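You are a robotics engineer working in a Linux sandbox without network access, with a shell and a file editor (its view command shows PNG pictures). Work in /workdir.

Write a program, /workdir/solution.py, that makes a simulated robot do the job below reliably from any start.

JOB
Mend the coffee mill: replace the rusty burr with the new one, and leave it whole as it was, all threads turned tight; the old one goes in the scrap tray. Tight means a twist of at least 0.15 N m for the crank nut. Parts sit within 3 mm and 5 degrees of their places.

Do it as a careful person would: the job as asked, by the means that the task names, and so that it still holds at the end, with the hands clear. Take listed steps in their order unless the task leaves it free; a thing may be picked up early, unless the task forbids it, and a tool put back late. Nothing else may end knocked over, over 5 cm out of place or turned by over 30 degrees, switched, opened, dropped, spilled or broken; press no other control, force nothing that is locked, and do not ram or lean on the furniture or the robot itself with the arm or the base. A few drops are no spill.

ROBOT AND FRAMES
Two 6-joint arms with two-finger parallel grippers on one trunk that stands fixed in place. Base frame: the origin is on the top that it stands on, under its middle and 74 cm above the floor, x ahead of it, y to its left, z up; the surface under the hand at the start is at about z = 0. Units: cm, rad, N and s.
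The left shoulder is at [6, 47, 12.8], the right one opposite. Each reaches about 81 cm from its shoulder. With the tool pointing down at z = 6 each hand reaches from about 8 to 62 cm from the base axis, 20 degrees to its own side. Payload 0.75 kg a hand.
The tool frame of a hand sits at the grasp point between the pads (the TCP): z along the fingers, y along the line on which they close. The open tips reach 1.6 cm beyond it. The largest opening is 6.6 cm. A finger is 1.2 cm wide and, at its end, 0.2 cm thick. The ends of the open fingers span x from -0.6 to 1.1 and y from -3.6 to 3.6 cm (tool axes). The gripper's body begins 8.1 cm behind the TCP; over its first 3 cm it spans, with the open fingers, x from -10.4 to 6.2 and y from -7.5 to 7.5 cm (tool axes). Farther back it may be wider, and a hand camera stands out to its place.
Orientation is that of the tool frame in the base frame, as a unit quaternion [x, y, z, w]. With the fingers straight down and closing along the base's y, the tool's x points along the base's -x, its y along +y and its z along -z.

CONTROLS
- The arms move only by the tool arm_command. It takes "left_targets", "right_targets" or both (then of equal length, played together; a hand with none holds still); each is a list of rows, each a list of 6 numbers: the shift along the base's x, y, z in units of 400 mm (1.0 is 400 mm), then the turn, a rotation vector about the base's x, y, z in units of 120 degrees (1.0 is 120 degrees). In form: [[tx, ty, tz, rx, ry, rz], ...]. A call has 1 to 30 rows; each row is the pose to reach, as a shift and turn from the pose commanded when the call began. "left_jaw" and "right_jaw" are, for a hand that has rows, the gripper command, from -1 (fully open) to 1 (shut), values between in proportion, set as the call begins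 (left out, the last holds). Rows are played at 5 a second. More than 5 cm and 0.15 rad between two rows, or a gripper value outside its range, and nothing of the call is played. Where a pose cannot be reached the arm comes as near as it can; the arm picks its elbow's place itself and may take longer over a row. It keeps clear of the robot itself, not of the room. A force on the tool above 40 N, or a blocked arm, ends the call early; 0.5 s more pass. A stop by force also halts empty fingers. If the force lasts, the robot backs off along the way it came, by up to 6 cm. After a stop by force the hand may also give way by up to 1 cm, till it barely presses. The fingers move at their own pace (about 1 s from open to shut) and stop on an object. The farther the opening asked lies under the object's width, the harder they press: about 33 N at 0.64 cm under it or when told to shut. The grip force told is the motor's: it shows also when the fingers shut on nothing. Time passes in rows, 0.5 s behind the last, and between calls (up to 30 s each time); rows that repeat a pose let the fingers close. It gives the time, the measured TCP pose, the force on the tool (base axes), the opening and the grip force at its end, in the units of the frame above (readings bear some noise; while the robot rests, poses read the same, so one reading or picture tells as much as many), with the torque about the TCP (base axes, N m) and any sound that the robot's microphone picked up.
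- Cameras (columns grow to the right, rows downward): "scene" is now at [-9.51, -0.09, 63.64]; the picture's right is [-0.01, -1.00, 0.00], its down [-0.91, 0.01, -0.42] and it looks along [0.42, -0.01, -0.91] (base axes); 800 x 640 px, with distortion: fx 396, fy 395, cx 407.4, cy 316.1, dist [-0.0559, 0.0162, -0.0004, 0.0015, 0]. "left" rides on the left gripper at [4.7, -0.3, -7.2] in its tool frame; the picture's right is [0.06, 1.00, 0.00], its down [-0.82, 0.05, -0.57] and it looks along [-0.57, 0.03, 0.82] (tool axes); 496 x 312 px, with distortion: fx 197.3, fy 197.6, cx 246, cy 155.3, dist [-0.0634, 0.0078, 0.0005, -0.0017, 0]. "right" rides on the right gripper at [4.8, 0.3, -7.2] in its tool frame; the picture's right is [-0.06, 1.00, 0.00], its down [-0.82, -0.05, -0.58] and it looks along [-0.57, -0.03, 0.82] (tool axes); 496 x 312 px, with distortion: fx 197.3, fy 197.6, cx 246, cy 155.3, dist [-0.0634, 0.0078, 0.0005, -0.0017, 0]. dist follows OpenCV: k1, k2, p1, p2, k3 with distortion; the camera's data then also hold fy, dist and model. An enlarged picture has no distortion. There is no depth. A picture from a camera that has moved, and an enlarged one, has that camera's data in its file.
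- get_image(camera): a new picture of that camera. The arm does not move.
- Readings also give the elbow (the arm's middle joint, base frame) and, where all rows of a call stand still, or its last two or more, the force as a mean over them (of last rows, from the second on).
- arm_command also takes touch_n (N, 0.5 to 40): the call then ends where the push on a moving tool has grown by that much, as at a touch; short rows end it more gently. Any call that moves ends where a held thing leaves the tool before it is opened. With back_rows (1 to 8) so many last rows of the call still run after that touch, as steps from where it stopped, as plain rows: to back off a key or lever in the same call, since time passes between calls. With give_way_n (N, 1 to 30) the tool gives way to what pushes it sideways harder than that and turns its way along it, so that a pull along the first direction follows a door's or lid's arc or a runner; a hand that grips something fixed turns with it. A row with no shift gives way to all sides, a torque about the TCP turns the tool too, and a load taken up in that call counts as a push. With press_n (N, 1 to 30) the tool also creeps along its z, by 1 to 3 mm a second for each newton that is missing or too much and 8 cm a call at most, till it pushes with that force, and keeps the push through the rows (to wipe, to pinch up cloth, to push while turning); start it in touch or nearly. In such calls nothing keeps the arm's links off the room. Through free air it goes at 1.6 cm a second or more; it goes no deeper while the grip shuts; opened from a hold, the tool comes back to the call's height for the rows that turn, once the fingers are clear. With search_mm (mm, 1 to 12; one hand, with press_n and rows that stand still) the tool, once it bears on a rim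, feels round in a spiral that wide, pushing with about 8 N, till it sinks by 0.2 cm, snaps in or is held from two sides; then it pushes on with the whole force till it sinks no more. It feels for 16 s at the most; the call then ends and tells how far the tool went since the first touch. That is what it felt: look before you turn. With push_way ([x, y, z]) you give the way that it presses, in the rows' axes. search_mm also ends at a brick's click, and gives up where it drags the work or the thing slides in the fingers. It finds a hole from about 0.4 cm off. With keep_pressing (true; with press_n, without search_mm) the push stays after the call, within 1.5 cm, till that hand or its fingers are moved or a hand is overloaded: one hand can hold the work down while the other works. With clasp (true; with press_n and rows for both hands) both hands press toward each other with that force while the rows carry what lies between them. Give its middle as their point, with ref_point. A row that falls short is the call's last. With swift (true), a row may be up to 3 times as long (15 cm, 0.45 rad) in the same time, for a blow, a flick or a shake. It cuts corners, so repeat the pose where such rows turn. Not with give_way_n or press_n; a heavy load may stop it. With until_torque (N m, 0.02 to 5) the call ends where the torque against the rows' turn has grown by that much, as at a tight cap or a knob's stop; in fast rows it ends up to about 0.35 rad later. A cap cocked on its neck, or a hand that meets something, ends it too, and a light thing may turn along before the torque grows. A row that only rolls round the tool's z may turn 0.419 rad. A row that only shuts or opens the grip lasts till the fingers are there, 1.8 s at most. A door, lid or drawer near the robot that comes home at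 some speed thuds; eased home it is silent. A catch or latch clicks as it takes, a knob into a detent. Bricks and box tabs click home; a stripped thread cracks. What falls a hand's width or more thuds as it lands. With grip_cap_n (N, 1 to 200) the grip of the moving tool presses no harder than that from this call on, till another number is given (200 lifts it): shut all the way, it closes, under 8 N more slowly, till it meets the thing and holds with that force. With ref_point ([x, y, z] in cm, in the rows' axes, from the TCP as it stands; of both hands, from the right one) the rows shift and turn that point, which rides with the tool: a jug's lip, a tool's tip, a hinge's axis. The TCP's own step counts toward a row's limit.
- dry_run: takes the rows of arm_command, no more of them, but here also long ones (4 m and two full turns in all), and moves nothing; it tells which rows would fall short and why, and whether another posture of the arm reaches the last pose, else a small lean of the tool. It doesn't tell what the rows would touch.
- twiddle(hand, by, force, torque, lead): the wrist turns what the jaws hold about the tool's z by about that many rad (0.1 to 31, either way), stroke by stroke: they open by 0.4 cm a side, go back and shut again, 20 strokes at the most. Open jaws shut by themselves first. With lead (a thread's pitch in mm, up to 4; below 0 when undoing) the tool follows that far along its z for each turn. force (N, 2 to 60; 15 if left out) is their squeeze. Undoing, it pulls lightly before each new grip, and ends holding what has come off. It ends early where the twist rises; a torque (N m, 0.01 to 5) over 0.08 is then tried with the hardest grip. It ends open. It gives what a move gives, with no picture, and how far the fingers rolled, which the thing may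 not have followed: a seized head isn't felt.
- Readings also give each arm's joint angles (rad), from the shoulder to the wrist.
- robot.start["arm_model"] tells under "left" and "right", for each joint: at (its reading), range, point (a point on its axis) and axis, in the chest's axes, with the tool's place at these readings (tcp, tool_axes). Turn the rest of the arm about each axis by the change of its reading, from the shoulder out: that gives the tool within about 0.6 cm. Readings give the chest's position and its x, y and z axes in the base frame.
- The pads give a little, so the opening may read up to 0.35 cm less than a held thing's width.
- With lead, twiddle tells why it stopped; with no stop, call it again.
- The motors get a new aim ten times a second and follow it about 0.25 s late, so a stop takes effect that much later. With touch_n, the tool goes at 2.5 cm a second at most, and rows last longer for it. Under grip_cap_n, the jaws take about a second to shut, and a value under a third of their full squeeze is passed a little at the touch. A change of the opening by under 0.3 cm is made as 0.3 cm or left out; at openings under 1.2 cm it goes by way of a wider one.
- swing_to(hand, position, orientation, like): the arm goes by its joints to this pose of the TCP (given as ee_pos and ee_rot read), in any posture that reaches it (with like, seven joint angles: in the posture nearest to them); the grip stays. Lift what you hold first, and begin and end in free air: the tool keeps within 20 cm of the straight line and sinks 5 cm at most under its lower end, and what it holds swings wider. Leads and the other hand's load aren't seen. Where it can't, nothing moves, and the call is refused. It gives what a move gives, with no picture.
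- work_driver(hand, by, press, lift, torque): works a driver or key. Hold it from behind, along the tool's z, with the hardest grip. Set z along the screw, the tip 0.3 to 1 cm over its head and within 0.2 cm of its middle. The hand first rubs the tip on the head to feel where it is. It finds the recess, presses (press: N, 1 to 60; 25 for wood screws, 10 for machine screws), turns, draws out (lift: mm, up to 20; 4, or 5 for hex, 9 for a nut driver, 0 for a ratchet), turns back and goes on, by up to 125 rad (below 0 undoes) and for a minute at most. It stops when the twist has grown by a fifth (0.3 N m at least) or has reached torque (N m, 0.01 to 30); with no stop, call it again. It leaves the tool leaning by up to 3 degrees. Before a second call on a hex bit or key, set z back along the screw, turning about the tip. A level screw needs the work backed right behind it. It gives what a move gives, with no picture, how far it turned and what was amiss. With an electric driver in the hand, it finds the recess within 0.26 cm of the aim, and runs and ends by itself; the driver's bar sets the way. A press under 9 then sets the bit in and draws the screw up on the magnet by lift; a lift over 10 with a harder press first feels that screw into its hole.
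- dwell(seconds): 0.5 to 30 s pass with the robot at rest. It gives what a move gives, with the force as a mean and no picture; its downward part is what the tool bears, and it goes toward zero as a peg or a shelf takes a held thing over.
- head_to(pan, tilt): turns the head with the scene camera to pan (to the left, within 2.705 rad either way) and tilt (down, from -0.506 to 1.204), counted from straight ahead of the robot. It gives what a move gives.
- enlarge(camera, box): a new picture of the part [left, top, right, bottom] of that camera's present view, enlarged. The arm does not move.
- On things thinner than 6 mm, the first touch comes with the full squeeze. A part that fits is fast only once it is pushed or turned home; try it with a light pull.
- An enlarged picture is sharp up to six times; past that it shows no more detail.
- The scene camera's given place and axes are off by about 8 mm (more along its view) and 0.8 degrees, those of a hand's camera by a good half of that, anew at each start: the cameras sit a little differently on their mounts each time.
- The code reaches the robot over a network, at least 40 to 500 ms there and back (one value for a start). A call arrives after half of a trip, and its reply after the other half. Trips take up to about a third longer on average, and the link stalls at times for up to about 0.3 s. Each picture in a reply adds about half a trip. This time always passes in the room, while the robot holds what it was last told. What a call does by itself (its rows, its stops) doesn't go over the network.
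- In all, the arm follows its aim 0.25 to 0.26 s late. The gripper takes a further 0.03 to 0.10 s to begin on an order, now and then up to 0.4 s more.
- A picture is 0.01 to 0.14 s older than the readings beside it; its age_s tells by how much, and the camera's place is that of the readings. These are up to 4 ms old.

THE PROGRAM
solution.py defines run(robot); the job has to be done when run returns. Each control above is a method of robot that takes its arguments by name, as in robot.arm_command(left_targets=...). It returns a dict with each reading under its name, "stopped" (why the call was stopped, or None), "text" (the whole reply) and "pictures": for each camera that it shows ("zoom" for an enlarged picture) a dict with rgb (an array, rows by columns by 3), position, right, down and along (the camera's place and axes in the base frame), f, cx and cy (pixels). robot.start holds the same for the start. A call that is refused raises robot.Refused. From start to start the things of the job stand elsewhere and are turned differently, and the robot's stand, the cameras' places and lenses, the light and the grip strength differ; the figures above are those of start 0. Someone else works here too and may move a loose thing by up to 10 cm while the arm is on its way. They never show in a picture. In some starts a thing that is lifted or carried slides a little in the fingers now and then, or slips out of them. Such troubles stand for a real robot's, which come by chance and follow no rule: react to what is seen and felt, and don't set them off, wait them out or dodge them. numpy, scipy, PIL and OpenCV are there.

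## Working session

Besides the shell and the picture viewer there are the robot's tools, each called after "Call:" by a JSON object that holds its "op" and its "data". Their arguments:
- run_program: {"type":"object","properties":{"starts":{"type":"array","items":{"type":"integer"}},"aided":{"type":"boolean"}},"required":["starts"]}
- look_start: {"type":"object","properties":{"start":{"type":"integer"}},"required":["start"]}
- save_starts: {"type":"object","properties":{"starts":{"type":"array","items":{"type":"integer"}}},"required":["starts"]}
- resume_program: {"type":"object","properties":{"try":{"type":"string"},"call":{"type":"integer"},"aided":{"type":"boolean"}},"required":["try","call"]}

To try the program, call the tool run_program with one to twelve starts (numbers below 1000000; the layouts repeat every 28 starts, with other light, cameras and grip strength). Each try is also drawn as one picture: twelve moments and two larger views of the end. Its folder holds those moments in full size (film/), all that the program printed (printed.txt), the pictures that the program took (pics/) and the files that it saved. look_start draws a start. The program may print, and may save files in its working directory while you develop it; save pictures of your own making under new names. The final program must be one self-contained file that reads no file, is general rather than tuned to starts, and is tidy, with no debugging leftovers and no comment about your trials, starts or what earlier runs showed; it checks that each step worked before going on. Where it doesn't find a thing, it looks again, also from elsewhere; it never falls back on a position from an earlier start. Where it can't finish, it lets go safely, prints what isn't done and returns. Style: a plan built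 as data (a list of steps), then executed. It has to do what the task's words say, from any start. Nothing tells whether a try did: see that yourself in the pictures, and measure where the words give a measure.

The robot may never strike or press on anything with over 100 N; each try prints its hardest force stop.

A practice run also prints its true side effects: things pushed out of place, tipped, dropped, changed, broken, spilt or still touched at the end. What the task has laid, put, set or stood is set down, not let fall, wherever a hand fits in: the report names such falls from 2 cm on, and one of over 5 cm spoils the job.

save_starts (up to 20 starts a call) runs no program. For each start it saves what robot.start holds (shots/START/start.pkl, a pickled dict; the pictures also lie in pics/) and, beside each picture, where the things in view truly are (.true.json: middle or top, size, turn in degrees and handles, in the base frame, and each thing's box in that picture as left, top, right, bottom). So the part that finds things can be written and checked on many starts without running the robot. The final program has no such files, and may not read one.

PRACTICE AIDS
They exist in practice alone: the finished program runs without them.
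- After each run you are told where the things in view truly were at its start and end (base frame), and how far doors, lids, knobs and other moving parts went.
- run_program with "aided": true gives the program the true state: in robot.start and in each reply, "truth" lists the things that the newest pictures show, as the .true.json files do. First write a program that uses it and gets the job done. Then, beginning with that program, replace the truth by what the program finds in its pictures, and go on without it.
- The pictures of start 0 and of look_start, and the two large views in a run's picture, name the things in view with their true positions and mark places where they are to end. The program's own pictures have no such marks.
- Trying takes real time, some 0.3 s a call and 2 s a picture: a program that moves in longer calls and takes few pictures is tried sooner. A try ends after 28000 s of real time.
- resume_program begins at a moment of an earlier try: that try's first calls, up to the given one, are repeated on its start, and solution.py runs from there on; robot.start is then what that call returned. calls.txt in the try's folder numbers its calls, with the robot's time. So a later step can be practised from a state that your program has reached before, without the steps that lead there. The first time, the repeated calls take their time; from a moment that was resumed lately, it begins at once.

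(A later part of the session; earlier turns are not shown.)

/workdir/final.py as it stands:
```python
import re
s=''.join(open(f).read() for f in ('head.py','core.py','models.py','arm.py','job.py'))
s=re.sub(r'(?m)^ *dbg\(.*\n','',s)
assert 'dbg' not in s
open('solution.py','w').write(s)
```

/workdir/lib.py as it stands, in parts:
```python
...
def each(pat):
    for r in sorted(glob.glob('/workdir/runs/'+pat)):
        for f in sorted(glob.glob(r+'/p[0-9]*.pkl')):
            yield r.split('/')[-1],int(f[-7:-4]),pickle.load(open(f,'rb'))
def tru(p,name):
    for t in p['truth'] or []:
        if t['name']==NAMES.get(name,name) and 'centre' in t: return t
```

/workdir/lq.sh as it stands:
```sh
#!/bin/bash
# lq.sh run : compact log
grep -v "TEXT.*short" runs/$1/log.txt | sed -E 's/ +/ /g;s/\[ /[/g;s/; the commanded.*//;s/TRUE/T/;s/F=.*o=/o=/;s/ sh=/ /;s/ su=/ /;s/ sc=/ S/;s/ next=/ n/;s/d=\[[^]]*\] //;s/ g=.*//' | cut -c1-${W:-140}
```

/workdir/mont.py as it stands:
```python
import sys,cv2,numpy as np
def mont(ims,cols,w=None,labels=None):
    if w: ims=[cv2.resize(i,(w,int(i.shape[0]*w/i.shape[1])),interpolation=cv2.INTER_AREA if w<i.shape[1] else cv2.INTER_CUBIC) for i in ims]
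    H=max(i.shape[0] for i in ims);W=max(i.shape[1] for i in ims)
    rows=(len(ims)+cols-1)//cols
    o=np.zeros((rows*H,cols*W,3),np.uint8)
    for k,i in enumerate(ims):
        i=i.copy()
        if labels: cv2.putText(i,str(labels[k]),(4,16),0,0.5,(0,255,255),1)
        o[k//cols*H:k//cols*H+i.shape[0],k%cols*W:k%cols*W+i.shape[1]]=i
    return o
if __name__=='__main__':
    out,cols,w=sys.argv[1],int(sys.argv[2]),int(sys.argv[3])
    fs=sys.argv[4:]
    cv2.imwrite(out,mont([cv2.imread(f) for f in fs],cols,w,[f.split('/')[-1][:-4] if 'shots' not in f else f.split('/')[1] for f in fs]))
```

```bash
cd /workdir; W=150 ./lq.sh 044_start110 | awk '/^STEP 11/,/^END/' | grep -v "mill r\|choose\|held" | head -60; grep -h "setting\|ring" runs/044_start110/log.txt | grep -c .; python - <<'E'
import sys;sys.path.insert(0,'.')
from lib import *
last=None
for r,i,p in each('044_start110'):
    t=tru(p,'ring')
    if t and i>100:
        k=(round(t['yaw']),p['tag'])
        if k!=last: print(i,k,end='; ')
        last=k
E
```

```text
STEP 11 install ring call=423 t=737 pics=92
 p93 r loose ring r3 0.88 S1.21 up [30.71 -10.43 0.01] y1 T [31.3, -10.4, 0.5] y91 t0 z0.0
 at r c429 t=745 p=[30.8 -10.4 1.68] err=[-0.06 0.02 -0.05 -0.32 0.13 0.25] o=5.4
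 shut r c430 t=746 p=[30.84 -10.38 1.69] yaw=1 o=3.69
 over r c443 t=766 p=[19.2 0.08 19.92] err=[0.06 0.1 0.35 0.36 0.02 0.14] o=3.69
SLIPPED ring
 MISHAP test slip
 scene mill [20.42 0.27 0. ] -0.28
 p99 see ring 0.71 79 [19.05 -0.01 13.34] [0.1 0. -1.9] T [19.5, 0.0, 14.0] y89 t0 z13.5
 p99 see ring 0.57 64 [18.89 0. 13.74] [0.5 -0.1 -0.8] T [19.5, 0.0, 14.0] y89 t0 z13.5
 p99 see ring 0.26 30 [18.81 -0.1 15.97] [0. -0. -6.1] T [19.5, 0.0, 14.0] y89 t0 z13.5
 p99 see ring 0.24 27 [18.96 0.09 16.52] [0. -0.1 0.7] T [19.5, 0.0, 14.0] y89 t0 z13.5
 sits -0.13 6.0
 at r c461 t=798 p=[19.15 0.07 15.19] err=[0.02 0.04 -0. 0.11 -0.01 -0.27] o=5.4
 shut r c462 t=800 p=[19.1 0.04 15.19] yaw=-2 o=3.69
 p100 see ring 0.70 77 [19.01 0.09 13.41] [0.2 -0.1 -7.9] T [19.5, 0.1, 14.0] y82 t0 z13.5
 sits -0.07 0.03
STEP 12 install crank call=466 t=804 pics=100
 p101 r loose crank r5 0.68 S1.04 up [21.38 -15.44 -0.2 ] y-70 T [24.1, -14.6, 1.5] y21 t3 z-0.2
 at r c476 t=821 p=[21.46 -15.46 1.5 ] err=[-0.07 -0.02 -0.15 -0.16 0.18 0.09] o=3.99
 shut r c477 t=822 p=[21.48 -15.43 1.51] yaw=-2 o=2.17
 over r c490 t=843 p=[18.94 0.06 19.1 ] err=[-0.07 0. -0.32 -0.48 0.22 0.09] o=2.17
SLIPPED crank
 MISHAP test slip
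 scene mill [20.45 0.25 0. ] -0.45
 p107 see crank 0.70 89 [19.01 -0.05 14.57] [-0.4 0.8 -1.9] T [19.5, 2.3, 15.9] y90 t5 z14.1
 p107 see crank 0.62 79 [18.93 -0.2 14.89] [0.8 2.2 -1.4] T [19.5, 2.3, 15.9] y90 t5 z14.1
 p107 see crank 0.34 43 [18.86 -0.18 16.74] [0.5 -0.7 5.3] T [19.5, 2.3, 15.9] y90 t5 z14.1
 sits 0.11 -2.99
 at r c506 t=872 p=[19.14 0.25 16.4 ] err=[0.05 0.1 0.08 0.4 -0.18 0.01] o=3.99
 shut r c507 t=873 p=[19.12 0.25 16.4 ] yaw=66 o=2.17
 p108 see crank 0.68 86 [19.01 -0.02 14.57] [0.2 0.2 -0.1] T [19.5, 2.3, 15.9] y91 t5 z14.1
 sits 0.1 -1.06
STEP 13 install nut call=511 t=877 pics=108
 p109 r loose nut r3 0.75 S1.22 up [15.43 -15.28 -0.04] y-0 T [16.1, -15.3, 0.9] y157 t0 z0.0
 at r c518 t=888 p=[15.59 -15.25 1.91] err=[0.01 0.03 0.05 0.1 -0.03 -0.06] o=4.07
 shut r c519 t=889 p=[15.59 -15.25 1.92] yaw=-0 o=2.32
 over r c530 t=905 p=[19.2 0.05 19.74] err=[0.01 0.03 -0.09 -0.5 -1.06 0.13] o=2.32
SLIPPED nut
 MISHAP test slip
 scene mill [20.43 0.27 0. ] -0.55
 p115 see nut 0.85 77 [19.05 0.03 16.58] [-0.4 -0. -0.3] T [19.5, 0.0, 17.5] y157 t0 z16.6
 p115 see nut 0.83 75 [18.97 0.03 16.73] [0.1 -0.1 -0.3] T [19.5, 0.0, 17.5] y157 t0 z16.6
 nut 0.71 0.75
STEP 14 tighten nut call=543 t=927 pics=115
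 p116 see nut 0.82 74 [19. 0.03 16.58] [0.3 -0.1 -0.4] T [19.5, 0.0, 17.5] y157 t0 z16.6
 nut 0.72 0.75
 shut r c548 t=939 p=[19.03 -0.02 18.59] yaw=160 o=2.51
 turned r c549 t=944 p=[19. 0.03 18.53] yaw=-80 o=2.51
 p117 see nut 0.72 65 [19. 0.01 16.5 ] [0.2 -0.1 -0.4] T [19.5, 0.0, 17.4] y-83 t0 z16.6
 nut 0.63 0.66
 shut r c553 t=951 p=[19.05 0. 18.37] yaw=160 o=2.36
 turned r c554 t=956 p=[18.98 0.04 18.29] yaw=-80 o=2.36
 p118 see nut 0.71 64 [18.99 0.01 16.4 ] [0.2 -0.1 -0.4] T [19.5, 0.0, 17.3] y36 t0 z16.5
 nut 0.53 0.57
 shut r c558 t=962 p=[19.07 -0.02 18.29] yaw=160 o=2.39
 turned r c559 t=966 p=[18.98 0.11 18.2 ] yaw=-80 o=2.36
 p119 see nut 0.74 66 [19.01 -0.03 16.38] [0.1 -0.1 -0.3] T [19.5, 0.0, 17.2] y166 t0 z16.4
 nut 0.5 0.48
 shut r c563 t=972 p=[19.02 -0.02 18.03] yaw=160 o=2.51
25
101 (82, 'install crank r'); 106 (85, 'install crank s'); 107 (85, 'install crank r'); 109 (85, 'install nut r'); 114 (85, 'install nut s'); 115 (85, 'install nut r'); 116 (85, 'tighten nut r'); 126 (84, 'tighten nut r'); 128 (84, 'finish rusty burr s'); 
```

```bash
cd /workdir && python final.py && python -c "import solution" && cp solution.py cand_045.py && wc -l solution.py && grep -c "dbg\|truth" solution.py
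```

```text
1882 solution.py
0
```

Call:
{"op": "run_program", "data": {"starts": [112,113,114,115,116,117,118,119,120,121,122,123]}}

```text
start 112: the program ran to its end; ended at 749 s after 451 calls; force stops 0; side effects: none; picture: runs/045_start112/film.png
truly, at the start (base frame, cm): coffee mill middle [14.5, -5.0, 8.6], turned 90.0 degrees; new burr middle [22.8, -38.3, 1.9], turned 80.0 degrees; bean hopper middle [14.5, -5.0, 10.1], turned 90.0 degrees; setting ring middle [14.5, -5.0, 14.0], turned 90.0 degrees; mill crank middle [14.5, -2.8, 16.0], turned 90.0 degrees; crank nut middle [14.5, -5.0, 16.7], turned 90.0 degrees; rusty burr middle [14.5, -5.0, 8.8], turned 90.0 degrees; scrap tray top [25.3, 27.7, 0.4], turned 75.0 degrees; scrap tray middle [25.3, 27.7, 1.3], turned 75.0 degrees; spares tray middle [25.5, -38.5, 0.8], turned 99.0 degrees
truly, at the end (base frame, cm): coffee mill middle [14.5, -5.0, 8.6], turned 90.0 degrees; new burr middle [14.5, -4.9, 8.8], turned 90.0 degrees; bean hopper middle [14.5, -4.9, 10.1], turned 90.0 degrees; setting ring middle [14.5, -5.0, 14.0], turned 89.0 degrees; mill crank middle [14.5, -2.8, 16.0], turned 90.0 degrees; crank nut middle [14.5, -5.0, 16.7], turned -134.0 degrees; rusty burr middle [24.9, 27.4, 1.9], turned 90.0 degrees; scrap tray top [25.3, 27.7, 0.4], turned 75.0 degrees; scrap tray middle [25.3, 27.7, 1.3], turned 75.0 degrees; spares tray middle [25.5, -38.5, 0.8], turned 99.0 degrees
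done

start 113: the program ran to its end; ended at 734 s after 436 calls; force stops 0; side effects: none; picture: runs/045_start113/film.png
truly, at the start (base frame, cm): coffee mill middle [14.5, -5.0, 8.6], turned 90.0 degrees; new burr middle [20.1, -49.4, 1.5], turned -177.0 degrees; bean hopper middle [14.5, -5.0, 10.1], turned 90.0 degrees; setting ring middle [14.5, -5.0, 14.0], turned 90.0 degrees; mill crank middle [14.5, -2.8, 16.0], turned 90.0 degrees; crank nut middle [14.5, -5.0, 16.7], turned 90.0 degrees; rusty burr middle [14.5, -5.0, 8.8], turned 90.0 degrees; scrap tray top [30.0, 26.9, 0.4], turned 94.0 degrees; scrap tray middle [30.0, 26.9, 1.3], turned 94.0 degrees; spares tray middle [20.7, -34.4, 0.8], turned 109.0 degrees
truly, at the end (base frame, cm): coffee mill middle [14.5, -5.0, 8.6], turned 90.0 degrees; new burr middle [14.5, -4.9, 8.8], turned 180.0 degrees; bean hopper middle [14.5, -4.9, 10.1], turned 89.0 degrees; setting ring middle [14.4, -5.0, 14.0], turned 89.0 degrees; mill crank middle [14.4, -2.8, 16.0], turned 91.0 degrees; crank nut middle [14.5, -5.0, 16.7], turned -106.0 degrees; rusty burr middle [30.6, 27.5, 1.9], turned 89.0 degrees; scrap tray top [30.0, 26.9, 0.4], turned 94.0 degrees; spares tray middle [20.7, -34.4, 0.8], turned 109.0 degrees; scrap tray middle [30.0, 26.9, 1.3], turned 94.0 degrees
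done

start 114: the program ran to its end; ended at 735 s after 443 calls; force stops 0; side effects: none; picture: runs/045_start114/film.png
truly, at the start (base frame, cm): coffee mill middle [19.5, 5.0, 8.6], turned 90.0 degrees; new burr middle [37.1, -25.0, 1.9], turned 11.0 degrees; bean hopper middle [19.5, 5.0, 10.1], turned 90.0 degrees; setting ring middle [19.5, 5.0, 14.0], turned 90.0 degrees; mill crank middle [19.5, 7.2, 16.0], turned 90.0 degrees; crank nut middle [19.5, 5.0, 16.7], turned 90.0 degrees; rusty burr middle [19.5, 5.0, 8.8], turned 90.0 degrees; scrap tray top [23.8, 38.8, 0.4], turned 126.0 degrees; scrap tray middle [23.8, 38.8, 1.3], turned 126.0 degrees; spares tray middle [33.5, -22.4, 0.8], turned 87.0 degrees
truly, at the end (base frame, cm): coffee mill middle [19.5, 5.0, 8.6], turned 90.0 degrees; new burr middle [19.5, 5.0, 8.8], turned 0.0 degrees; bean hopper middle [19.5, 5.0, 10.1], turned 89.0 degrees; setting ring middle [19.5, 4.9, 14.0], turned 89.0 degrees; mill crank middle [19.4, 7.2, 16.0], turned 91.0 degrees; crank nut middle [19.5, 5.0, 16.7], turned -89.0 degrees; rusty burr middle [23.4, 38.6, 1.9], turned 90.0 degrees; scrap tray top [23.8, 38.8, 0.4], turned 126.0 degrees; scrap tray middle [23.8, 38.8, 1.3], turned 126.0 degrees; spares tray middle [33.5, -22.4, 0.8], turned 87.0 degrees
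done

start 115: the program ran to its end; ended at 794 s after 424 calls; force stops 0; side effects: none; picture: runs/045_start115/film.png
truly, at the start (base frame, cm): coffee mill middle [19.5, 5.0, 8.6], turned 90.0 degrees; new burr middle [36.1, -28.7, 1.5], turned 145.0 degrees; bean hopper middle [19.5, 5.0, 10.1], turned 90.0 degrees; setting ring middle [19.5, 5.0, 14.0], turned 90.0 degrees; mill crank middle [19.5, 7.2, 16.0], turned 90.0 degrees; crank nut middle [19.5, 5.0, 16.7], turned 90.0 degrees; rusty burr middle [19.5, 5.0, 8.8], turned 90.0 degrees; scrap tray top [23.4, 38.1, 0.4], turned 84.0 degrees; scrap tray middle [23.4, 38.1, 1.3], turned 84.0 degrees; spares tray middle [20.8, -26.8, 0.8], turned 74.0 degrees
truly, at the end (base frame, cm): coffee mill middle [19.5, 5.0, 8.6], turned 90.0 degrees; new burr middle [19.5, 5.0, 8.8], turned 149.0 degrees; bean hopper middle [19.5, 5.0, 10.1], turned 89.0 degrees; setting ring middle [19.5, 4.9, 14.0], turned 88.0 degrees; mill crank middle [19.4, 7.2, 16.0], turned 90.0 degrees; crank nut middle [19.5, 5.0, 16.7], turned 138.0 degrees; rusty burr middle [22.4, 37.7, 1.9], turned 90.0 degrees; scrap tray top [23.4, 38.0, 0.4], turned 84.0 degrees; scrap tray middle [23.4, 38.0, 1.3], turned 84.0 degrees; spares tray middle [20.8, -26.8, 0.8], turned 74.0 degrees
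done

start 116: the program ran to its end; ended at 756 s after 447 calls; force stops 0; side effects: none; picture: runs/045_start116/film.png
truly, at the start (base frame, cm): coffee mill middle [14.5, 5.0, 8.6], turned 90.0 degrees; new burr middle [21.5, -34.6, 1.9], turned -39.0 degrees; bean hopper middle [14.5, 5.0, 10.1], turned 90.0 degrees; setting ring middle [14.5, 5.0, 14.0], turned 90.0 degrees; mill crank middle [14.5, 7.2, 16.0], turned 90.0 degrees; crank nut middle [14.5, 5.0, 16.7], turned 90.0 degrees; rusty burr middle [14.5, 5.0, 8.8], turned 90.0 degrees; scrap tray top [29.6, 33.6, 0.4], turned 81.0 degrees; scrap tray middle [29.6, 33.6, 1.3], turned 81.0 degrees; spares tray middle [19.8, -30.1, 0.8], turned 83.0 degrees
truly, at the end (base frame, cm): coffee mill middle [14.5, 5.0, 8.6], turned 90.0 degrees; new burr middle [14.5, 5.0, 8.8], turned -30.0 degrees; bean hopper middle [14.5, 5.0, 10.1], turned 89.0 degrees; setting ring middle [14.5, 5.0, 14.0], turned 88.0 degrees; mill crank middle [14.5, 7.2, 16.0], turned 89.0 degrees; crank nut middle [14.5, 5.0, 16.7], turned 109.0 degrees; rusty burr middle [29.0, 32.9, 1.9], turned 89.0 degrees; scrap tray top [29.6, 33.6, 0.4], turned 81.0 degrees; scrap tray middle [29.6, 33.6, 1.3], turned 81.0 degrees; spares tray middle [19.8, -30.2, 0.8], turned 83.0 degrees
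done

start 117: the program ran to its end; ended at 797 s after 455 calls; force stops 0; side effects: none; picture: runs/045_start117/film.png
truly, at the start (base frame, cm): coffee mill middle [19.5, 0.0, 8.6], turned 90.0 degrees; new burr middle [35.2, -36.5, 1.5], turned 168.0 degrees; bean hopper middle [19.5, 0.0, 10.1], turned 90.0 degrees; setting ring middle [19.5, 0.0, 14.0], turned 90.0 degrees; mill crank middle [19.5, 2.2, 16.0], turned 90.0 degrees; crank nut middle [19.5, 0.0, 16.7], turned 90.0 degrees; rusty burr middle [19.5, 0.0, 8.8], turned 90.0 degrees; scrap tray top [24.3, 35.3, 0.4], turned 104.0 degrees; scrap tray middle [24.3, 35.3, 1.3], turned 104.0 degrees; spares tray middle [24.0, -28.7, 0.8], turned 89.0 degrees
truly, at the end (base frame, cm): coffee mill middle [19.5, 0.0, 8.6], turned 90.0 degrees; new burr middle [19.5, 0.0, 8.8], turned -180.0 degrees; bean hopper middle [19.5, 0.0, 10.1], turned 90.0 degrees; setting ring middle [19.5, 0.0, 14.0], turned 89.0 degrees; mill crank middle [19.5, 2.2, 16.0], turned 90.0 degrees; crank nut middle [19.5, 0.0, 16.7], turned -56.0 degrees; rusty burr middle [24.1, 34.8, 1.9], turned 91.0 degrees; scrap tray top [24.3, 35.3, 0.4], turned 104.0 degrees; scrap tray middle [24.3, 35.3, 1.3], turned 104.0 degrees; spares tray middle [24.0, -28.7, 0.8], turned 89.0 degrees
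mishap: stopped in row 13 (right hand): the held thing left the tool; the commanded pose is now the measured one
done

start 118: the program ran to its end; ended at 932 s after 444 calls; force stops 0; side effects: none; picture: runs/045_start118/film.png
truly, at the start (base frame, cm): coffee mill middle [14.5, -5.0, 8.6], turned 90.0 degrees; new burr middle [24.7, -33.9, 1.9], turned -116.0 degrees; bean hopper middle [14.5, -5.0, 10.1], turned 90.0 degrees; setting ring middle [14.5, -5.0, 14.0], turned 90.0 degrees; mill crank middle [14.5, -2.8, 16.0], turned 90.0 degrees; crank nut middle [14.5, -5.0, 16.7], turned 90.0 degrees; rusty burr middle [14.5, -5.0, 8.8], turned 90.0 degrees; scrap tray top [15.3, 25.5, 0.4], turned 86.0 degrees; scrap tray middle [15.3, 25.5, 1.3], turned 86.0 degrees; spares tray middle [26.9, -37.0, 0.8], turned 116.0 degrees
truly, at the end (base frame, cm): coffee mill middle [14.5, -5.0, 8.6], turned 90.0 degrees; new burr middle [14.5, -4.9, 8.8], turned -120.0 degrees; bean hopper middle [14.5, -4.9, 10.1], turned 90.0 degrees; setting ring middle [14.5, -4.9, 14.0], turned 89.0 degrees; mill crank middle [14.4, -2.8, 16.0], turned 93.0 degrees; crank nut middle [14.5, -5.0, 16.7], turned 159.0 degrees; rusty burr middle [15.2, 25.7, 1.9], turned 91.0 degrees; scrap tray top [15.4, 25.5, 0.4], turned 86.0 degrees; spares tray middle [26.9, -37.0, 0.8], turned 116.0 degrees; scrap tray middle [15.4, 25.5, 1.3], turned 86.0 degrees
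done

start 119: the program ran to its end; ended at 805 s after 452 calls; force stops 0; side effects: none; picture: runs/045_start119/film.png
truly, at the start (base frame, cm): coffee mill middle [19.5, 5.0, 8.6], turned 90.0 degrees; new burr middle [27.2, -31.0, 1.9], turned -1.0 degrees; bean hopper middle [19.5, 5.0, 10.1], turned 90.0 degrees; setting ring middle [19.5, 5.0, 14.0], turned 90.0 degrees; mill crank middle [19.5, 7.2, 16.0], turned 90.0 degrees; crank nut middle [19.5, 5.0, 16.7], turned 90.0 degrees; rusty burr middle [19.5, 5.0, 8.8], turned 90.0 degrees; scrap tray top [18.9, 33.6, 0.4], turned 118.0 degrees; scrap tray middle [18.9, 33.6, 1.3], turned 118.0 degrees; spares tray middle [30.2, -28.0, 0.8], turned 88.0 degrees
truly, at the end (base frame, cm): coffee mill middle [19.5, 5.0, 8.6], turned 90.0 degrees; new burr middle [19.5, 4.9, 8.8], turned 0.0 degrees; bean hopper middle [19.5, 5.1, 10.1], turned 89.0 degrees; setting ring middle [19.5, 4.9, 14.0], turned 88.0 degrees; mill crank middle [19.5, 7.2, 16.0], turned 89.0 degrees; crank nut middle [19.5, 5.0, 16.7], turned -89.0 degrees; rusty burr middle [18.7, 32.9, 1.9], turned 90.0 degrees; scrap tray top [19.0, 33.5, 0.4], turned 118.0 degrees; scrap tray middle [19.0, 33.5, 1.3], turned 118.0 degrees; spares tray middle [30.2, -27.9, 0.8], turned 88.0 degrees
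done

start 120: the program ran to its end; ended at 1169 s after 676 calls; force stops 0; side effects: none; picture: runs/045_start120/film.png
truly, at the start (base frame, cm): coffee mill middle [19.5, 0.0, 8.6], turned 90.0 degrees; new burr middle [35.3, -37.5, 1.5], turned -159.0 degrees; bean hopper middle [19.5, 0.0, 10.1], turned 90.0 degrees; setting ring middle [19.5, 0.0, 14.0], turned 90.0 degrees; mill crank middle [19.5, 2.2, 16.0], turned 90.0 degrees; crank nut middle [19.5, 0.0, 16.7], turned 90.0 degrees; rusty burr middle [19.5, 0.0, 8.8], turned 90.0 degrees; scrap tray top [33.1, 29.5, 0.4], turned 81.0 degrees; scrap tray middle [33.1, 29.5, 1.3], turned 81.0 degrees; spares tray middle [21.3, -30.2, 0.8], turned 84.0 degrees
truly, at the end (base frame, cm): coffee mill middle [19.5, -0.1, 8.6], turned 90.0 degrees; new burr middle [19.5, -0.1, 8.8], turned -151.0 degrees; bean hopper middle [19.5, -0.1, 10.1], turned 90.0 degrees; setting ring middle [19.6, -0.1, 14.0], turned 88.0 degrees; mill crank middle [19.4, 2.1, 16.0], turned 92.0 degrees; crank nut middle [19.5, -0.1, 16.7], turned -167.0 degrees; rusty burr middle [33.5, 29.6, 1.9], turned 90.0 degrees; scrap tray top [33.2, 29.5, 0.4], turned 81.0 degrees; spares tray middle [21.3, -30.2, 0.8], turned 84.0 degrees; scrap tray middle [33.2, 29.5, 1.3], turned 81.0 degrees
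done

start 121: the program ran to its end; ended at 779 s after 450 calls; force stops 0; side effects: none; picture: runs/045_start121/film.png
truly, at the start (base frame, cm): coffee mill middle [14.5, 5.0, 8.6], turned 90.0 degrees; new burr middle [17.2, -35.6, 1.5], turned 176.0 degrees; bean hopper middle [14.5, 5.0, 10.1], turned 90.0 degrees; setting ring middle [14.5, 5.0, 14.0], turned 90.0 degrees; mill crank middle [14.5, 7.2, 16.0], turned 90.0 degrees; crank nut middle [14.5, 5.0, 16.7], turned 90.0 degrees; rusty burr middle [14.5, 5.0, 8.8], turned 90.0 degrees; scrap tray top [25.8, 35.6, 0.4], turned 81.0 degrees; scrap tray middle [25.8, 35.6, 1.3], turned 81.0 degrees; spares tray middle [19.9, -24.8, 0.8], turned 81.0 degrees
truly, at the end (base frame, cm): coffee mill middle [14.5, 5.0, 8.6], turned 90.0 degrees; new burr middle [14.5, 5.0, 8.8], turned 151.0 degrees; bean hopper middle [14.5, 5.0, 10.1], turned 89.0 degrees; setting ring middle [14.5, 4.9, 14.0], turned 89.0 degrees; mill crank middle [14.5, 7.2, 16.0], turned 89.0 degrees; crank nut middle [14.5, 5.0, 16.7], turned -72.0 degrees; rusty burr middle [25.2, 35.2, 1.9], turned 90.0 degrees; scrap tray top [25.8, 35.6, 0.4], turned 81.0 degrees; scrap tray middle [25.8, 35.6, 1.3], turned 81.0 degrees; spares tray middle [19.9, -24.8, 0.8], turned 81.0 degrees
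done

start 122: the program ran to its end; ended at 966 s after 496 calls; force stops 0; side effects: none; picture: runs/045_start122/film.png
truly, at the start (base frame, cm): coffee mill middle [14.5, 0.0, 8.6], turned 90.0 degrees; new burr middle [21.8, -28.6, 1.9], turned -88.0 degrees; bean hopper middle [14.5, 0.0, 10.1], turned 90.0 degrees; setting ring middle [14.5, 0.0, 14.0], turned 90.0 degrees; mill crank middle [14.5, 2.2, 16.0], turned 90.0 degrees; crank nut middle [14.5, 0.0, 16.7], turned 90.0 degrees; rusty burr middle [14.5, 0.0, 8.8], turned 90.0 degrees; scrap tray top [19.5, 29.4, 0.4], turned 78.0 degrees; scrap tray middle [19.5, 29.4, 1.3], turned 78.0 degrees; spares tray middle [17.6, -29.3, 0.8], turned 106.0 degrees
truly, at the end (base frame, cm): coffee mill middle [14.5, 0.0, 8.6], turned 90.0 degrees; new burr middle [14.5, -0.1, 8.8], turned -90.0 degrees; bean hopper middle [14.5, -0.1, 10.1], turned 91.0 degrees; setting ring middle [14.5, 0.0, 14.0], turned 89.0 degrees; mill crank middle [14.4, 2.2, 16.0], turned 91.0 degrees; crank nut middle [14.5, 0.0, 16.7], turned -163.0 degrees; rusty burr middle [18.5, 28.6, 1.9], turned 90.0 degrees; scrap tray top [19.5, 29.4, 0.4], turned 78.0 degrees; scrap tray middle [19.5, 29.4, 1.3], turned 78.0 degrees; spares tray middle [17.6, -29.3, 0.8], turned 106.0 degrees
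mishap: stopped in row 6 (right hand): the held thing left the tool; the commanded pose is now the measured one
mishap: stopped in row 19 (right hand): the held thing left the tool; the commanded pose is now the measured one
done

start 123: the program ran to its end; ended at 842 s after 433 calls; force stops 0; side effects: none; picture: runs/045_start123/film.png
truly, at the start (base frame, cm): coffee mill middle [19.5, 0.0, 8.6], turned 90.0 degrees; new burr middle [22.3, -41.5, 1.5], turned -150.0 degrees; bean hopper middle [19.5, 0.0, 10.1], turned 90.0 degrees; setting ring middle [19.5, 0.0, 14.0], turned 90.0 degrees; mill crank middle [19.5, 2.2, 16.0], turned 90.0 degrees; crank nut middle [19.5, 0.0, 16.7], turned 90.0 degrees; rusty burr middle [19.5, 0.0, 8.8], turned 90.0 degrees; scrap tray top [33.2, 30.6, 0.4], turned 91.0 degrees; scrap tray middle [33.2, 30.6, 1.3], turned 91.0 degrees; spares tray middle [22.9, -32.2, 0.8], turned 64.0 degrees
truly, at the end (base frame, cm): coffee mill middle [19.5, 0.0, 8.6], turned 90.0 degrees; new burr middle [19.5, 0.0, 8.8], turned -151.0 degrees; bean hopper middle [19.5, 0.0, 10.1], turned 90.0 degrees; setting ring middle [19.5, 0.0, 14.0], turned 89.0 degrees; mill crank middle [19.4, 2.2, 16.0], turned 91.0 degrees; crank nut middle [19.5, 0.0, 16.7], turned 142.0 degrees; rusty burr middle [32.4, 30.2, 1.9], turned 90.0 degrees; scrap tray top [33.2, 30.6, 0.4], turned 91.0 degrees; spares tray middle [22.9, -32.2, 0.8], turned 64.0 degrees; scrap tray middle [33.2, 30.6, 1.3], turned 91.0 degrees
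done
```

View /workdir/runs/045_start120/film.png

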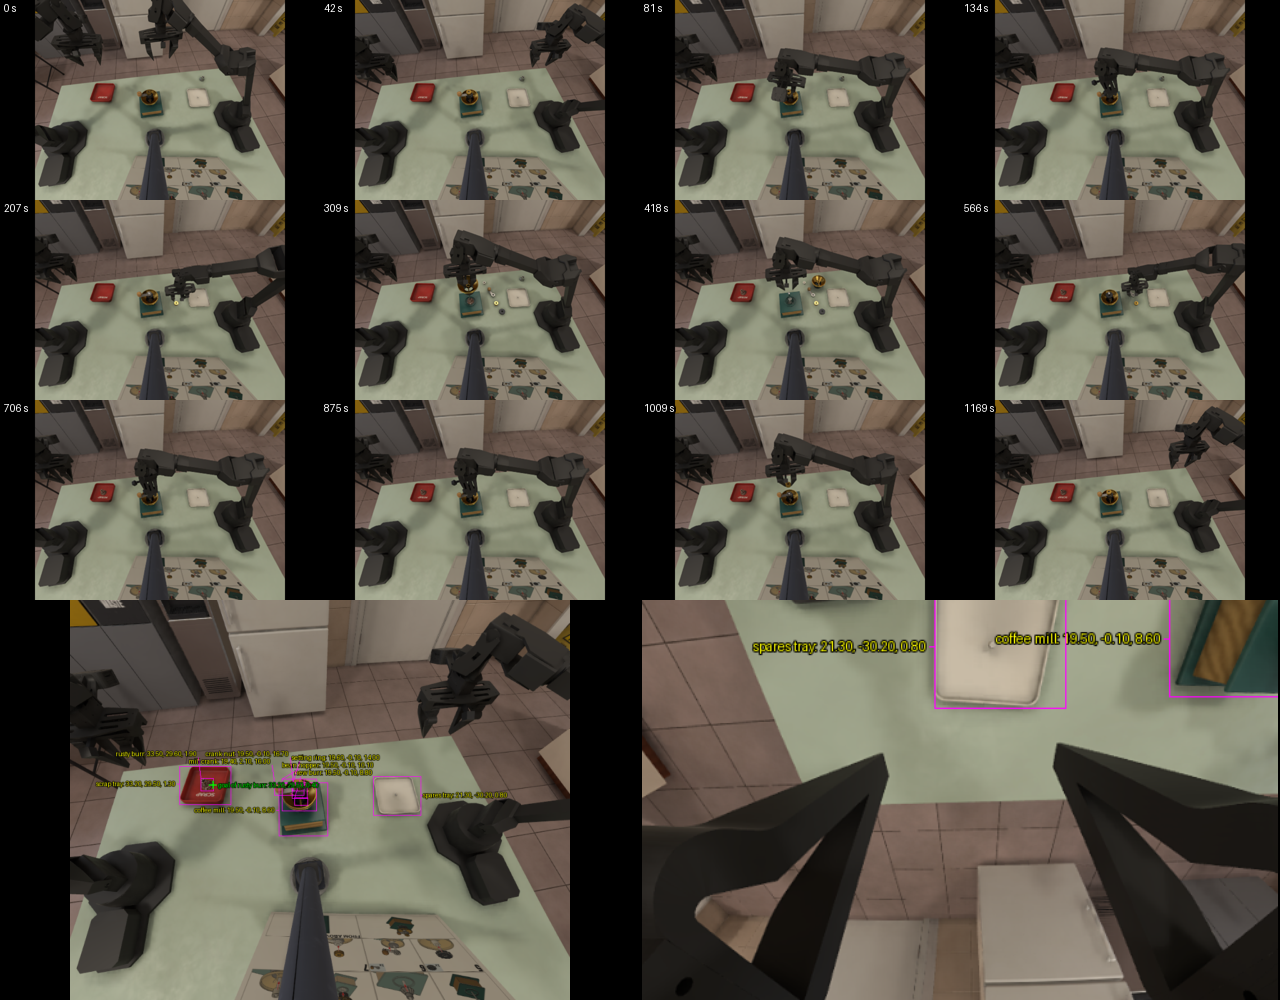

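View /workdir/runs/045_start122/film.png

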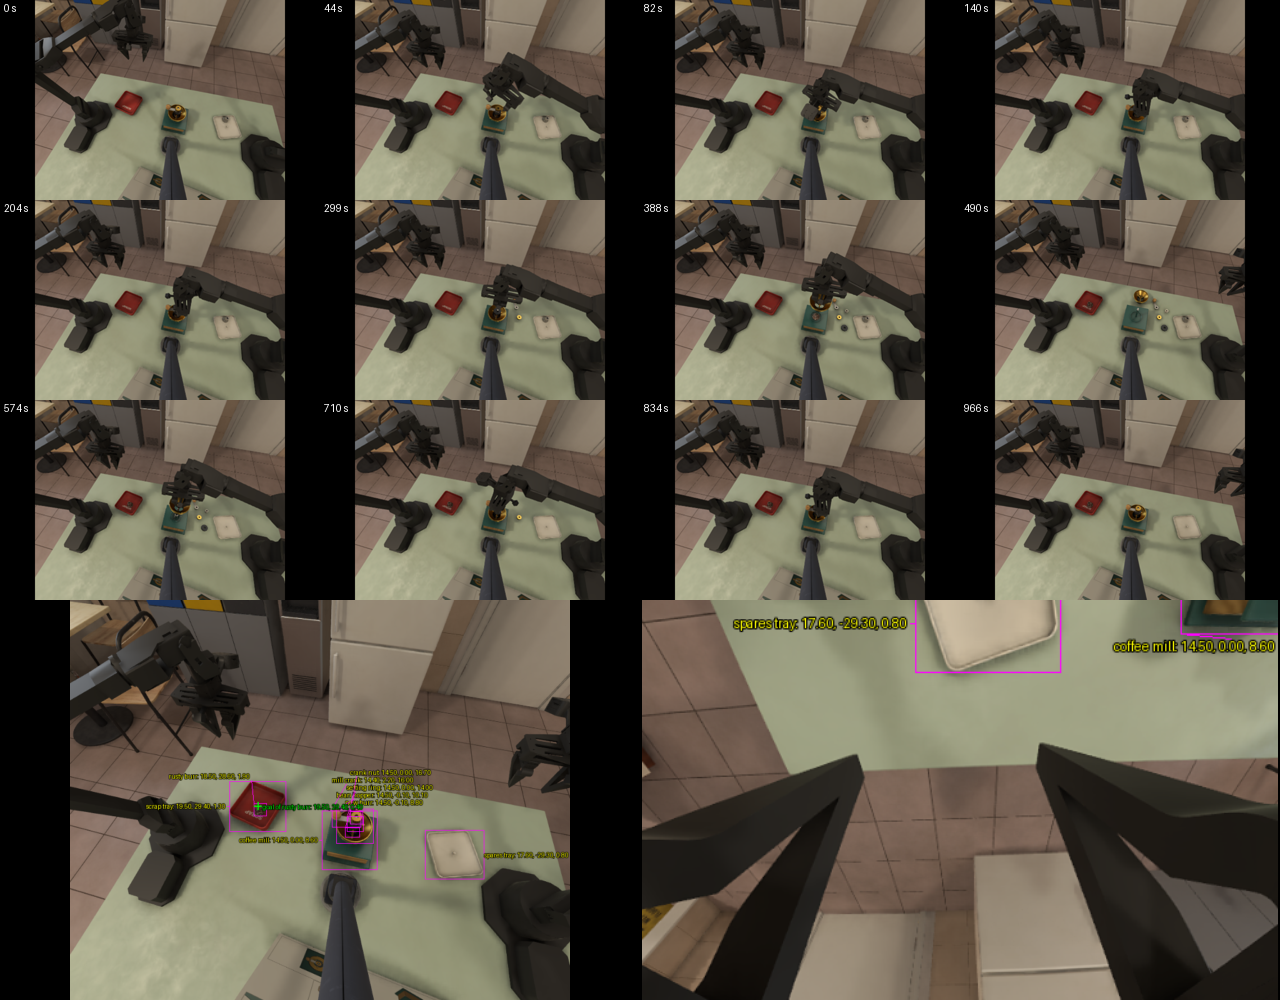

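```bash
cd /workdir; for s in 117 120 122; do echo $s; grep swing_to runs/045_start$s/calls.txt | tr '\n' ';'; echo; ls runs/045_start$s/pics | grep png | sed 's/.png//;s/_zoom//;s/_scene/S/' | tr '\n' ' '; echo; done
```

```text
117
1 0.8 s swing_to;2 1.7 s swing_to;128 238.0 s swing_to;130 239.8 s swing_to;
000_left 000_right 000S 006S 007S 009 012 016 018 020 023 026 028S 029 030 034 037 044 051 057 069 076 083 091 097 103 111 118 124 131 132 133S 136 142 144 151 152S 160S 161S 162 165 172 173S 176 181 184 189 190S 193 198 200 207 208S 211 216 218 225 226S 229 234 236S 238 245 249 254 256S 259 265 267 268 277 279 283 287 294 296 297 305 307 311 314 323 325 326 334 336 339 343 346 353 355 356 364 366 368 372 375 383 385 386 390 392 396 399 408 410 411 415 417 420 422 431 437 444 449 454 460 465 470 475 495 497 499S 
120
1 0.8 s swing_to;2 1.7 s swing_to;
000_left 000_right 000S 006S 007S 009 012 016 018 021 023 026S 027 030 034 037 044 051 057 064 070 083 090 096 102 109 115 122 129 130 131S 134 140 142 149 150S 153 158 161 168 169S 172 177 180 188 189S 192 197 200 206 207S 210 215 217S 219 225 229 234 236S 239 247 250 251 256 258 262 272 281 284 286 288S 289 292 299 302 303 309 311 315 319 326 328 329 338 340 344 347 356 359 360 366 368 372 375 384 386 387 392 394 398 402 409 411 412 419 421 424 427 434 440 446 451 458 464 471 477 484 505 507 509 517 528 536 543 548 554 562 568 574 581 590 598 603 604 605S 608 613 615 623 626 636 639 640 642 644 647 649 656 661 669 675 681 686 691 698 704 723 725 727S 
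122
1 0.9 s swing_to;2 2.0 s swing_to;148 300.5 s swing_to;150 302.7 s swing_to;199 395.1 s swing_to;201 397.3 s swing_to;
000_left 000_right 000S 006S 007S 009 012 016 018 021 023 027 029S 030 031 032 033 035 036 037 038 042 045 055 062 071 078 084 092 098 104 110 120 126 133 139 140 141S 144 150 152 158 159S 162 167 170 185S 187 192 193S 196 201 204 210 211S 214 219 221 228 229S 237S 238S 239 240 241 244 251 252S 255 260 262S 264 271 275 280 282S 285 293 295 296 301 303 307 310 318 320 321 329 331 336 339 347 350 351 359 361 365 369 375 377 378 383 385 387 392 395 402 404 405 414 416 420 429 432 441 443 444 448 450 453 455 468 474 481 491 496 502 509 515 521 539 541 543S 
```

```bash
cd /workdir && cmp solution.py cand_045.py && cmp solution.py runs/045_start123/solution.py && echo same; R=runs/045_start; python mont.py v/a.png 4 400 ${R}120/pics/023_zoom.png ${R}120/pics/509_zoom.png ${R}120/pics/725_zoom.png ${R}117/pics/151_zoom.png ${R}117/pics/160_scene.png ${R}117/pics/162_zoom.png ${R}122/pics/170_zoom.png ${R}122/pics/187_zoom.png ${R}122/pics/228_zoom.png ${R}122/pics/237_scene.png ${R}122/pics/239_zoom.png ${R}122/pics/244_zoom.png
python mont.py v/b.png 4 400 $(for s in $(seq 112 123); do ls ${R}$s/pics/*_zoom.png | tail -1; done)
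```

```text
same
```

View /workdir/v/a.png

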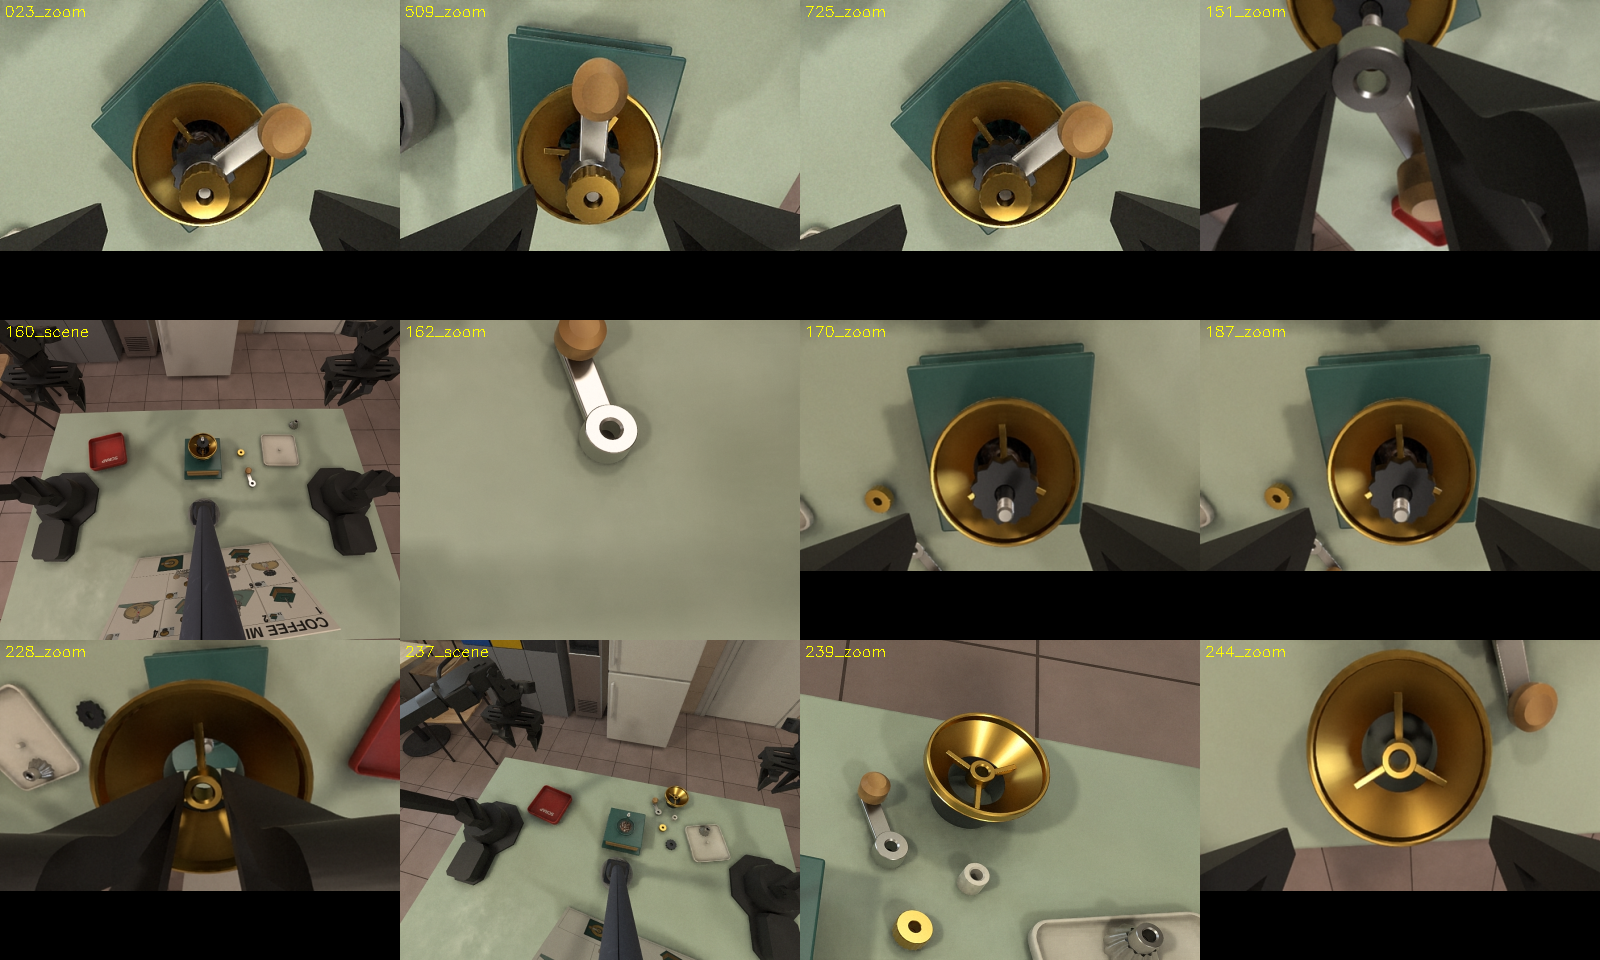

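View /workdir/v/b.png

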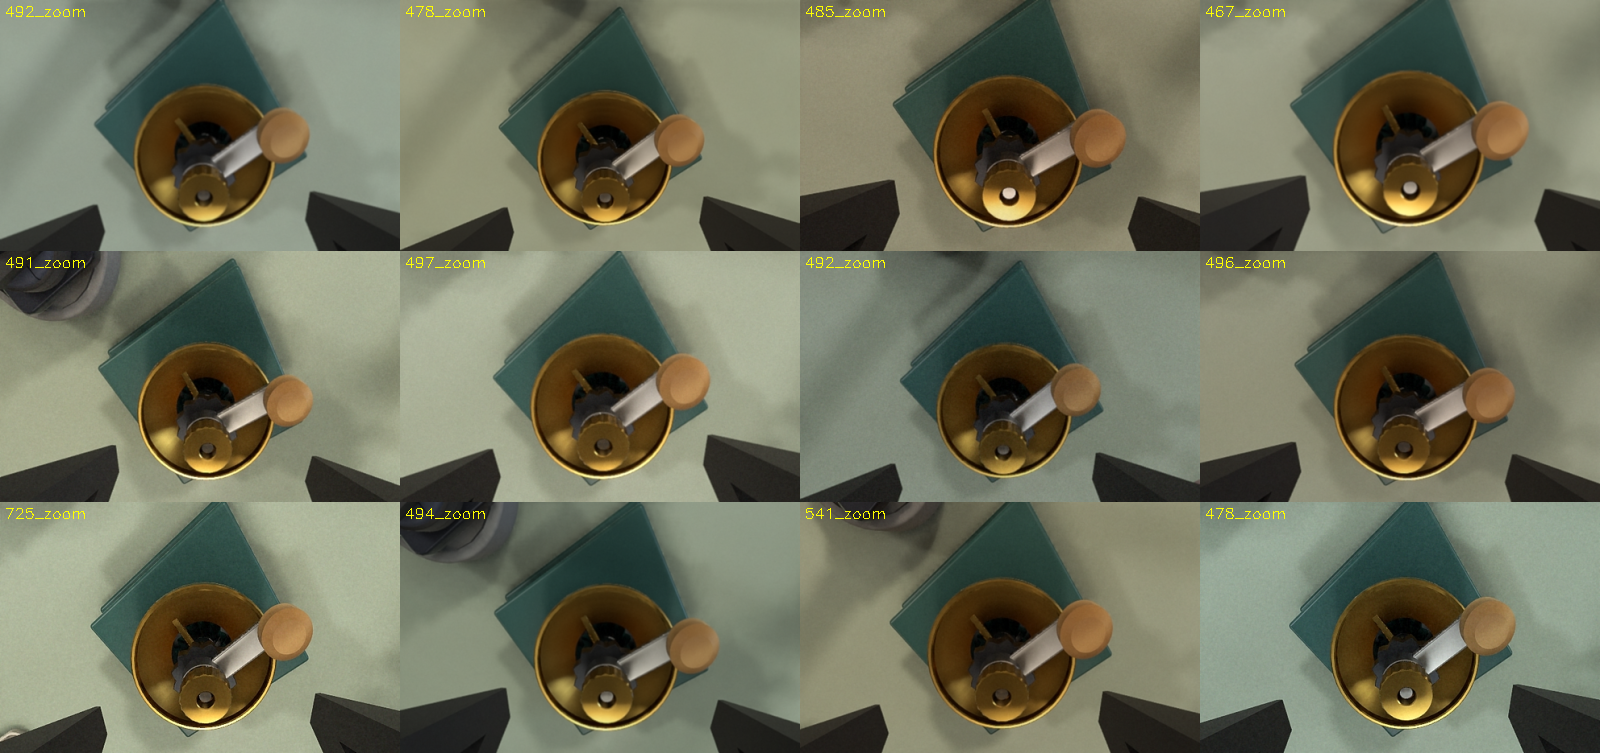

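```bash
cd /workdir && cp solution.py good_045.py && python - <<'E'
import ast,collections,re
src=open('solution.py').read();t=ast.parse(src)
loads=collections.Counter()
for n in ast.walk(t):
    if isinstance(n,ast.Name) and isinstance(n.ctx,ast.Load): loads[n.id]+=1
    if isinstance(n,ast.Attribute) and isinstance(n.ctx,ast.Load): loads[n.attr]+=1
for n in ast.walk(t):
    if isinstance(n,(ast.FunctionDef,ast.ClassDef)) and not loads[n.name] and not n.name.startswith('__'): print('unused def',n.name)
    if isinstance(n,ast.Attribute) and isinstance(n.ctx,ast.Store) and not loads[n.attr]: print('unused attr',n.attr,n.lineno)
    if isinstance(n,(ast.Import,ast.ImportFrom)):
        for a in n.names:
            if not loads[a.asname or a.name]: print('unused import',a.name)
for n in t.body:
    if isinstance(n,ast.Assign) and not loads[n.targets[0].id]: print('unused const',n.targets[0].id)
for f in ast.walk(t):
    if isinstance(f,ast.FunctionDef):
        L={n.id for n in ast.walk(f) if isinstance(n,ast.Name) and isinstance(n.ctx,ast.Load)}
        S={n.id for n in ast.walk(f) if isinstance(n,ast.Name) and isinstance(n.ctx,ast.Store)}|{a.arg for a in f.args.args}
        if S-L-{'_','self'}: print(f.name,S-L-{'_','self'})
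E
grep -n "#" solution.py | grep -v -- "----"; grep -n "\.share\b\|\.error\|\.target\|\.hits\|\.pairs\|\.miss\b\|\.worth" solution.py | cut -c1-150; grep -n "Fit\|\.pairs\|\.hits\|\.target\|\.worth\|\.miss" dbg.py | head
```

```text
unused def survey
unused def finish
unused attr error 294
207:# Each kind of edge weighs a step from the colour inside it to the colour outside.
1121:# A way to grip or to put down: lay is how the tool will be turned when the part is put down again.
294:        self.x, self.info, self.error = x, info, np.sqrt(np.diag(np.linalg.inv(info)))
295:        self.pairs, self.miss, self.worth, self.target = model(x), misses(x), worth, target
296:        seen = np.concatenate([c.seen & s.within(c.pixels(s)[0]) for s, c in self.pairs])
297:        self.hits = seen * worth * np.exp(-0.5 * (self.miss / 0.8) ** 2)
298:        self.support = float(np.sum(self.hits * trust))
299:        self.share = self.support / max(np.sum(seen * trust), 1e-9)
713:        fit.score = fit.share + 0.5 * filling(coarse, part, fit.pose)
733:        return max(fits, key=lambda fit: fit.support * fit.share)
750:    if fit.share > 0.8 or doubt[3, 3] < 0.01 ** 2:
785:    return placed(carry(mill, (0, 0, 8)) * (1, 1, 0), yaw_of(mill)) if fit.share > 0.4 else None
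1065:        if fit.share < least or fit.support < (60 if shifted and np.linalg.norm(fit.nudge[:2]) > 0.3 else 15):
1362:            fit = max(filter(None, fits), key=lambda fit: fit.share, default=None)
1363:            if fit and fit.share > (part.proof if part.tumbled else 0.4):
1376:            if fit.share > 0.45 and fit.support > 18:
1484:            if fit and fit.share > 0.4:
10:    for s,c in (fit.pairs if fit else pairs or []):
16:                col=(255,0,255) if fit is None else ((0,255,0) if fit.hits[i+j]>0.4 else (0,0,255))
29:    from core import Fit
32:        F=[Fit(lambda x:mdl(S,x,G),SP,x0,reaches=reach0 if it<2 else (3,2)) for S,x0 in zip(items,X)]
35:            nrm=np.concatenate([c.pixels(s)[1] for s,c in f.pairs]);tr=np.concatenate([np.full(len(c.points),c.weight) for s,c in f.pairs])
36:            def r(z): return np.sum((np.concatenate([c.pixels(s)[0] for s,c in mdl(S,z[:n],{**G,**dict(zip(free,z[n:]))})])-f.target)*nrm,1)
38:            w=tr*f.worth/(1+(r0/(2 if it<2 else .8))**2)**2/.5
42:    if verbose: print({k:(round(float(G[k]),3),round(float(e),3)) for k,e in zip(free,np.sqrt(np.diag(np.linalg.inv(H))))},'share',np.mean([f.share for f in F]).round(2),'rms',np.mean([np.sqrt(np.average(f.miss**2,weights=f.hits+1e-9)) for f in F]).round(2))
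```

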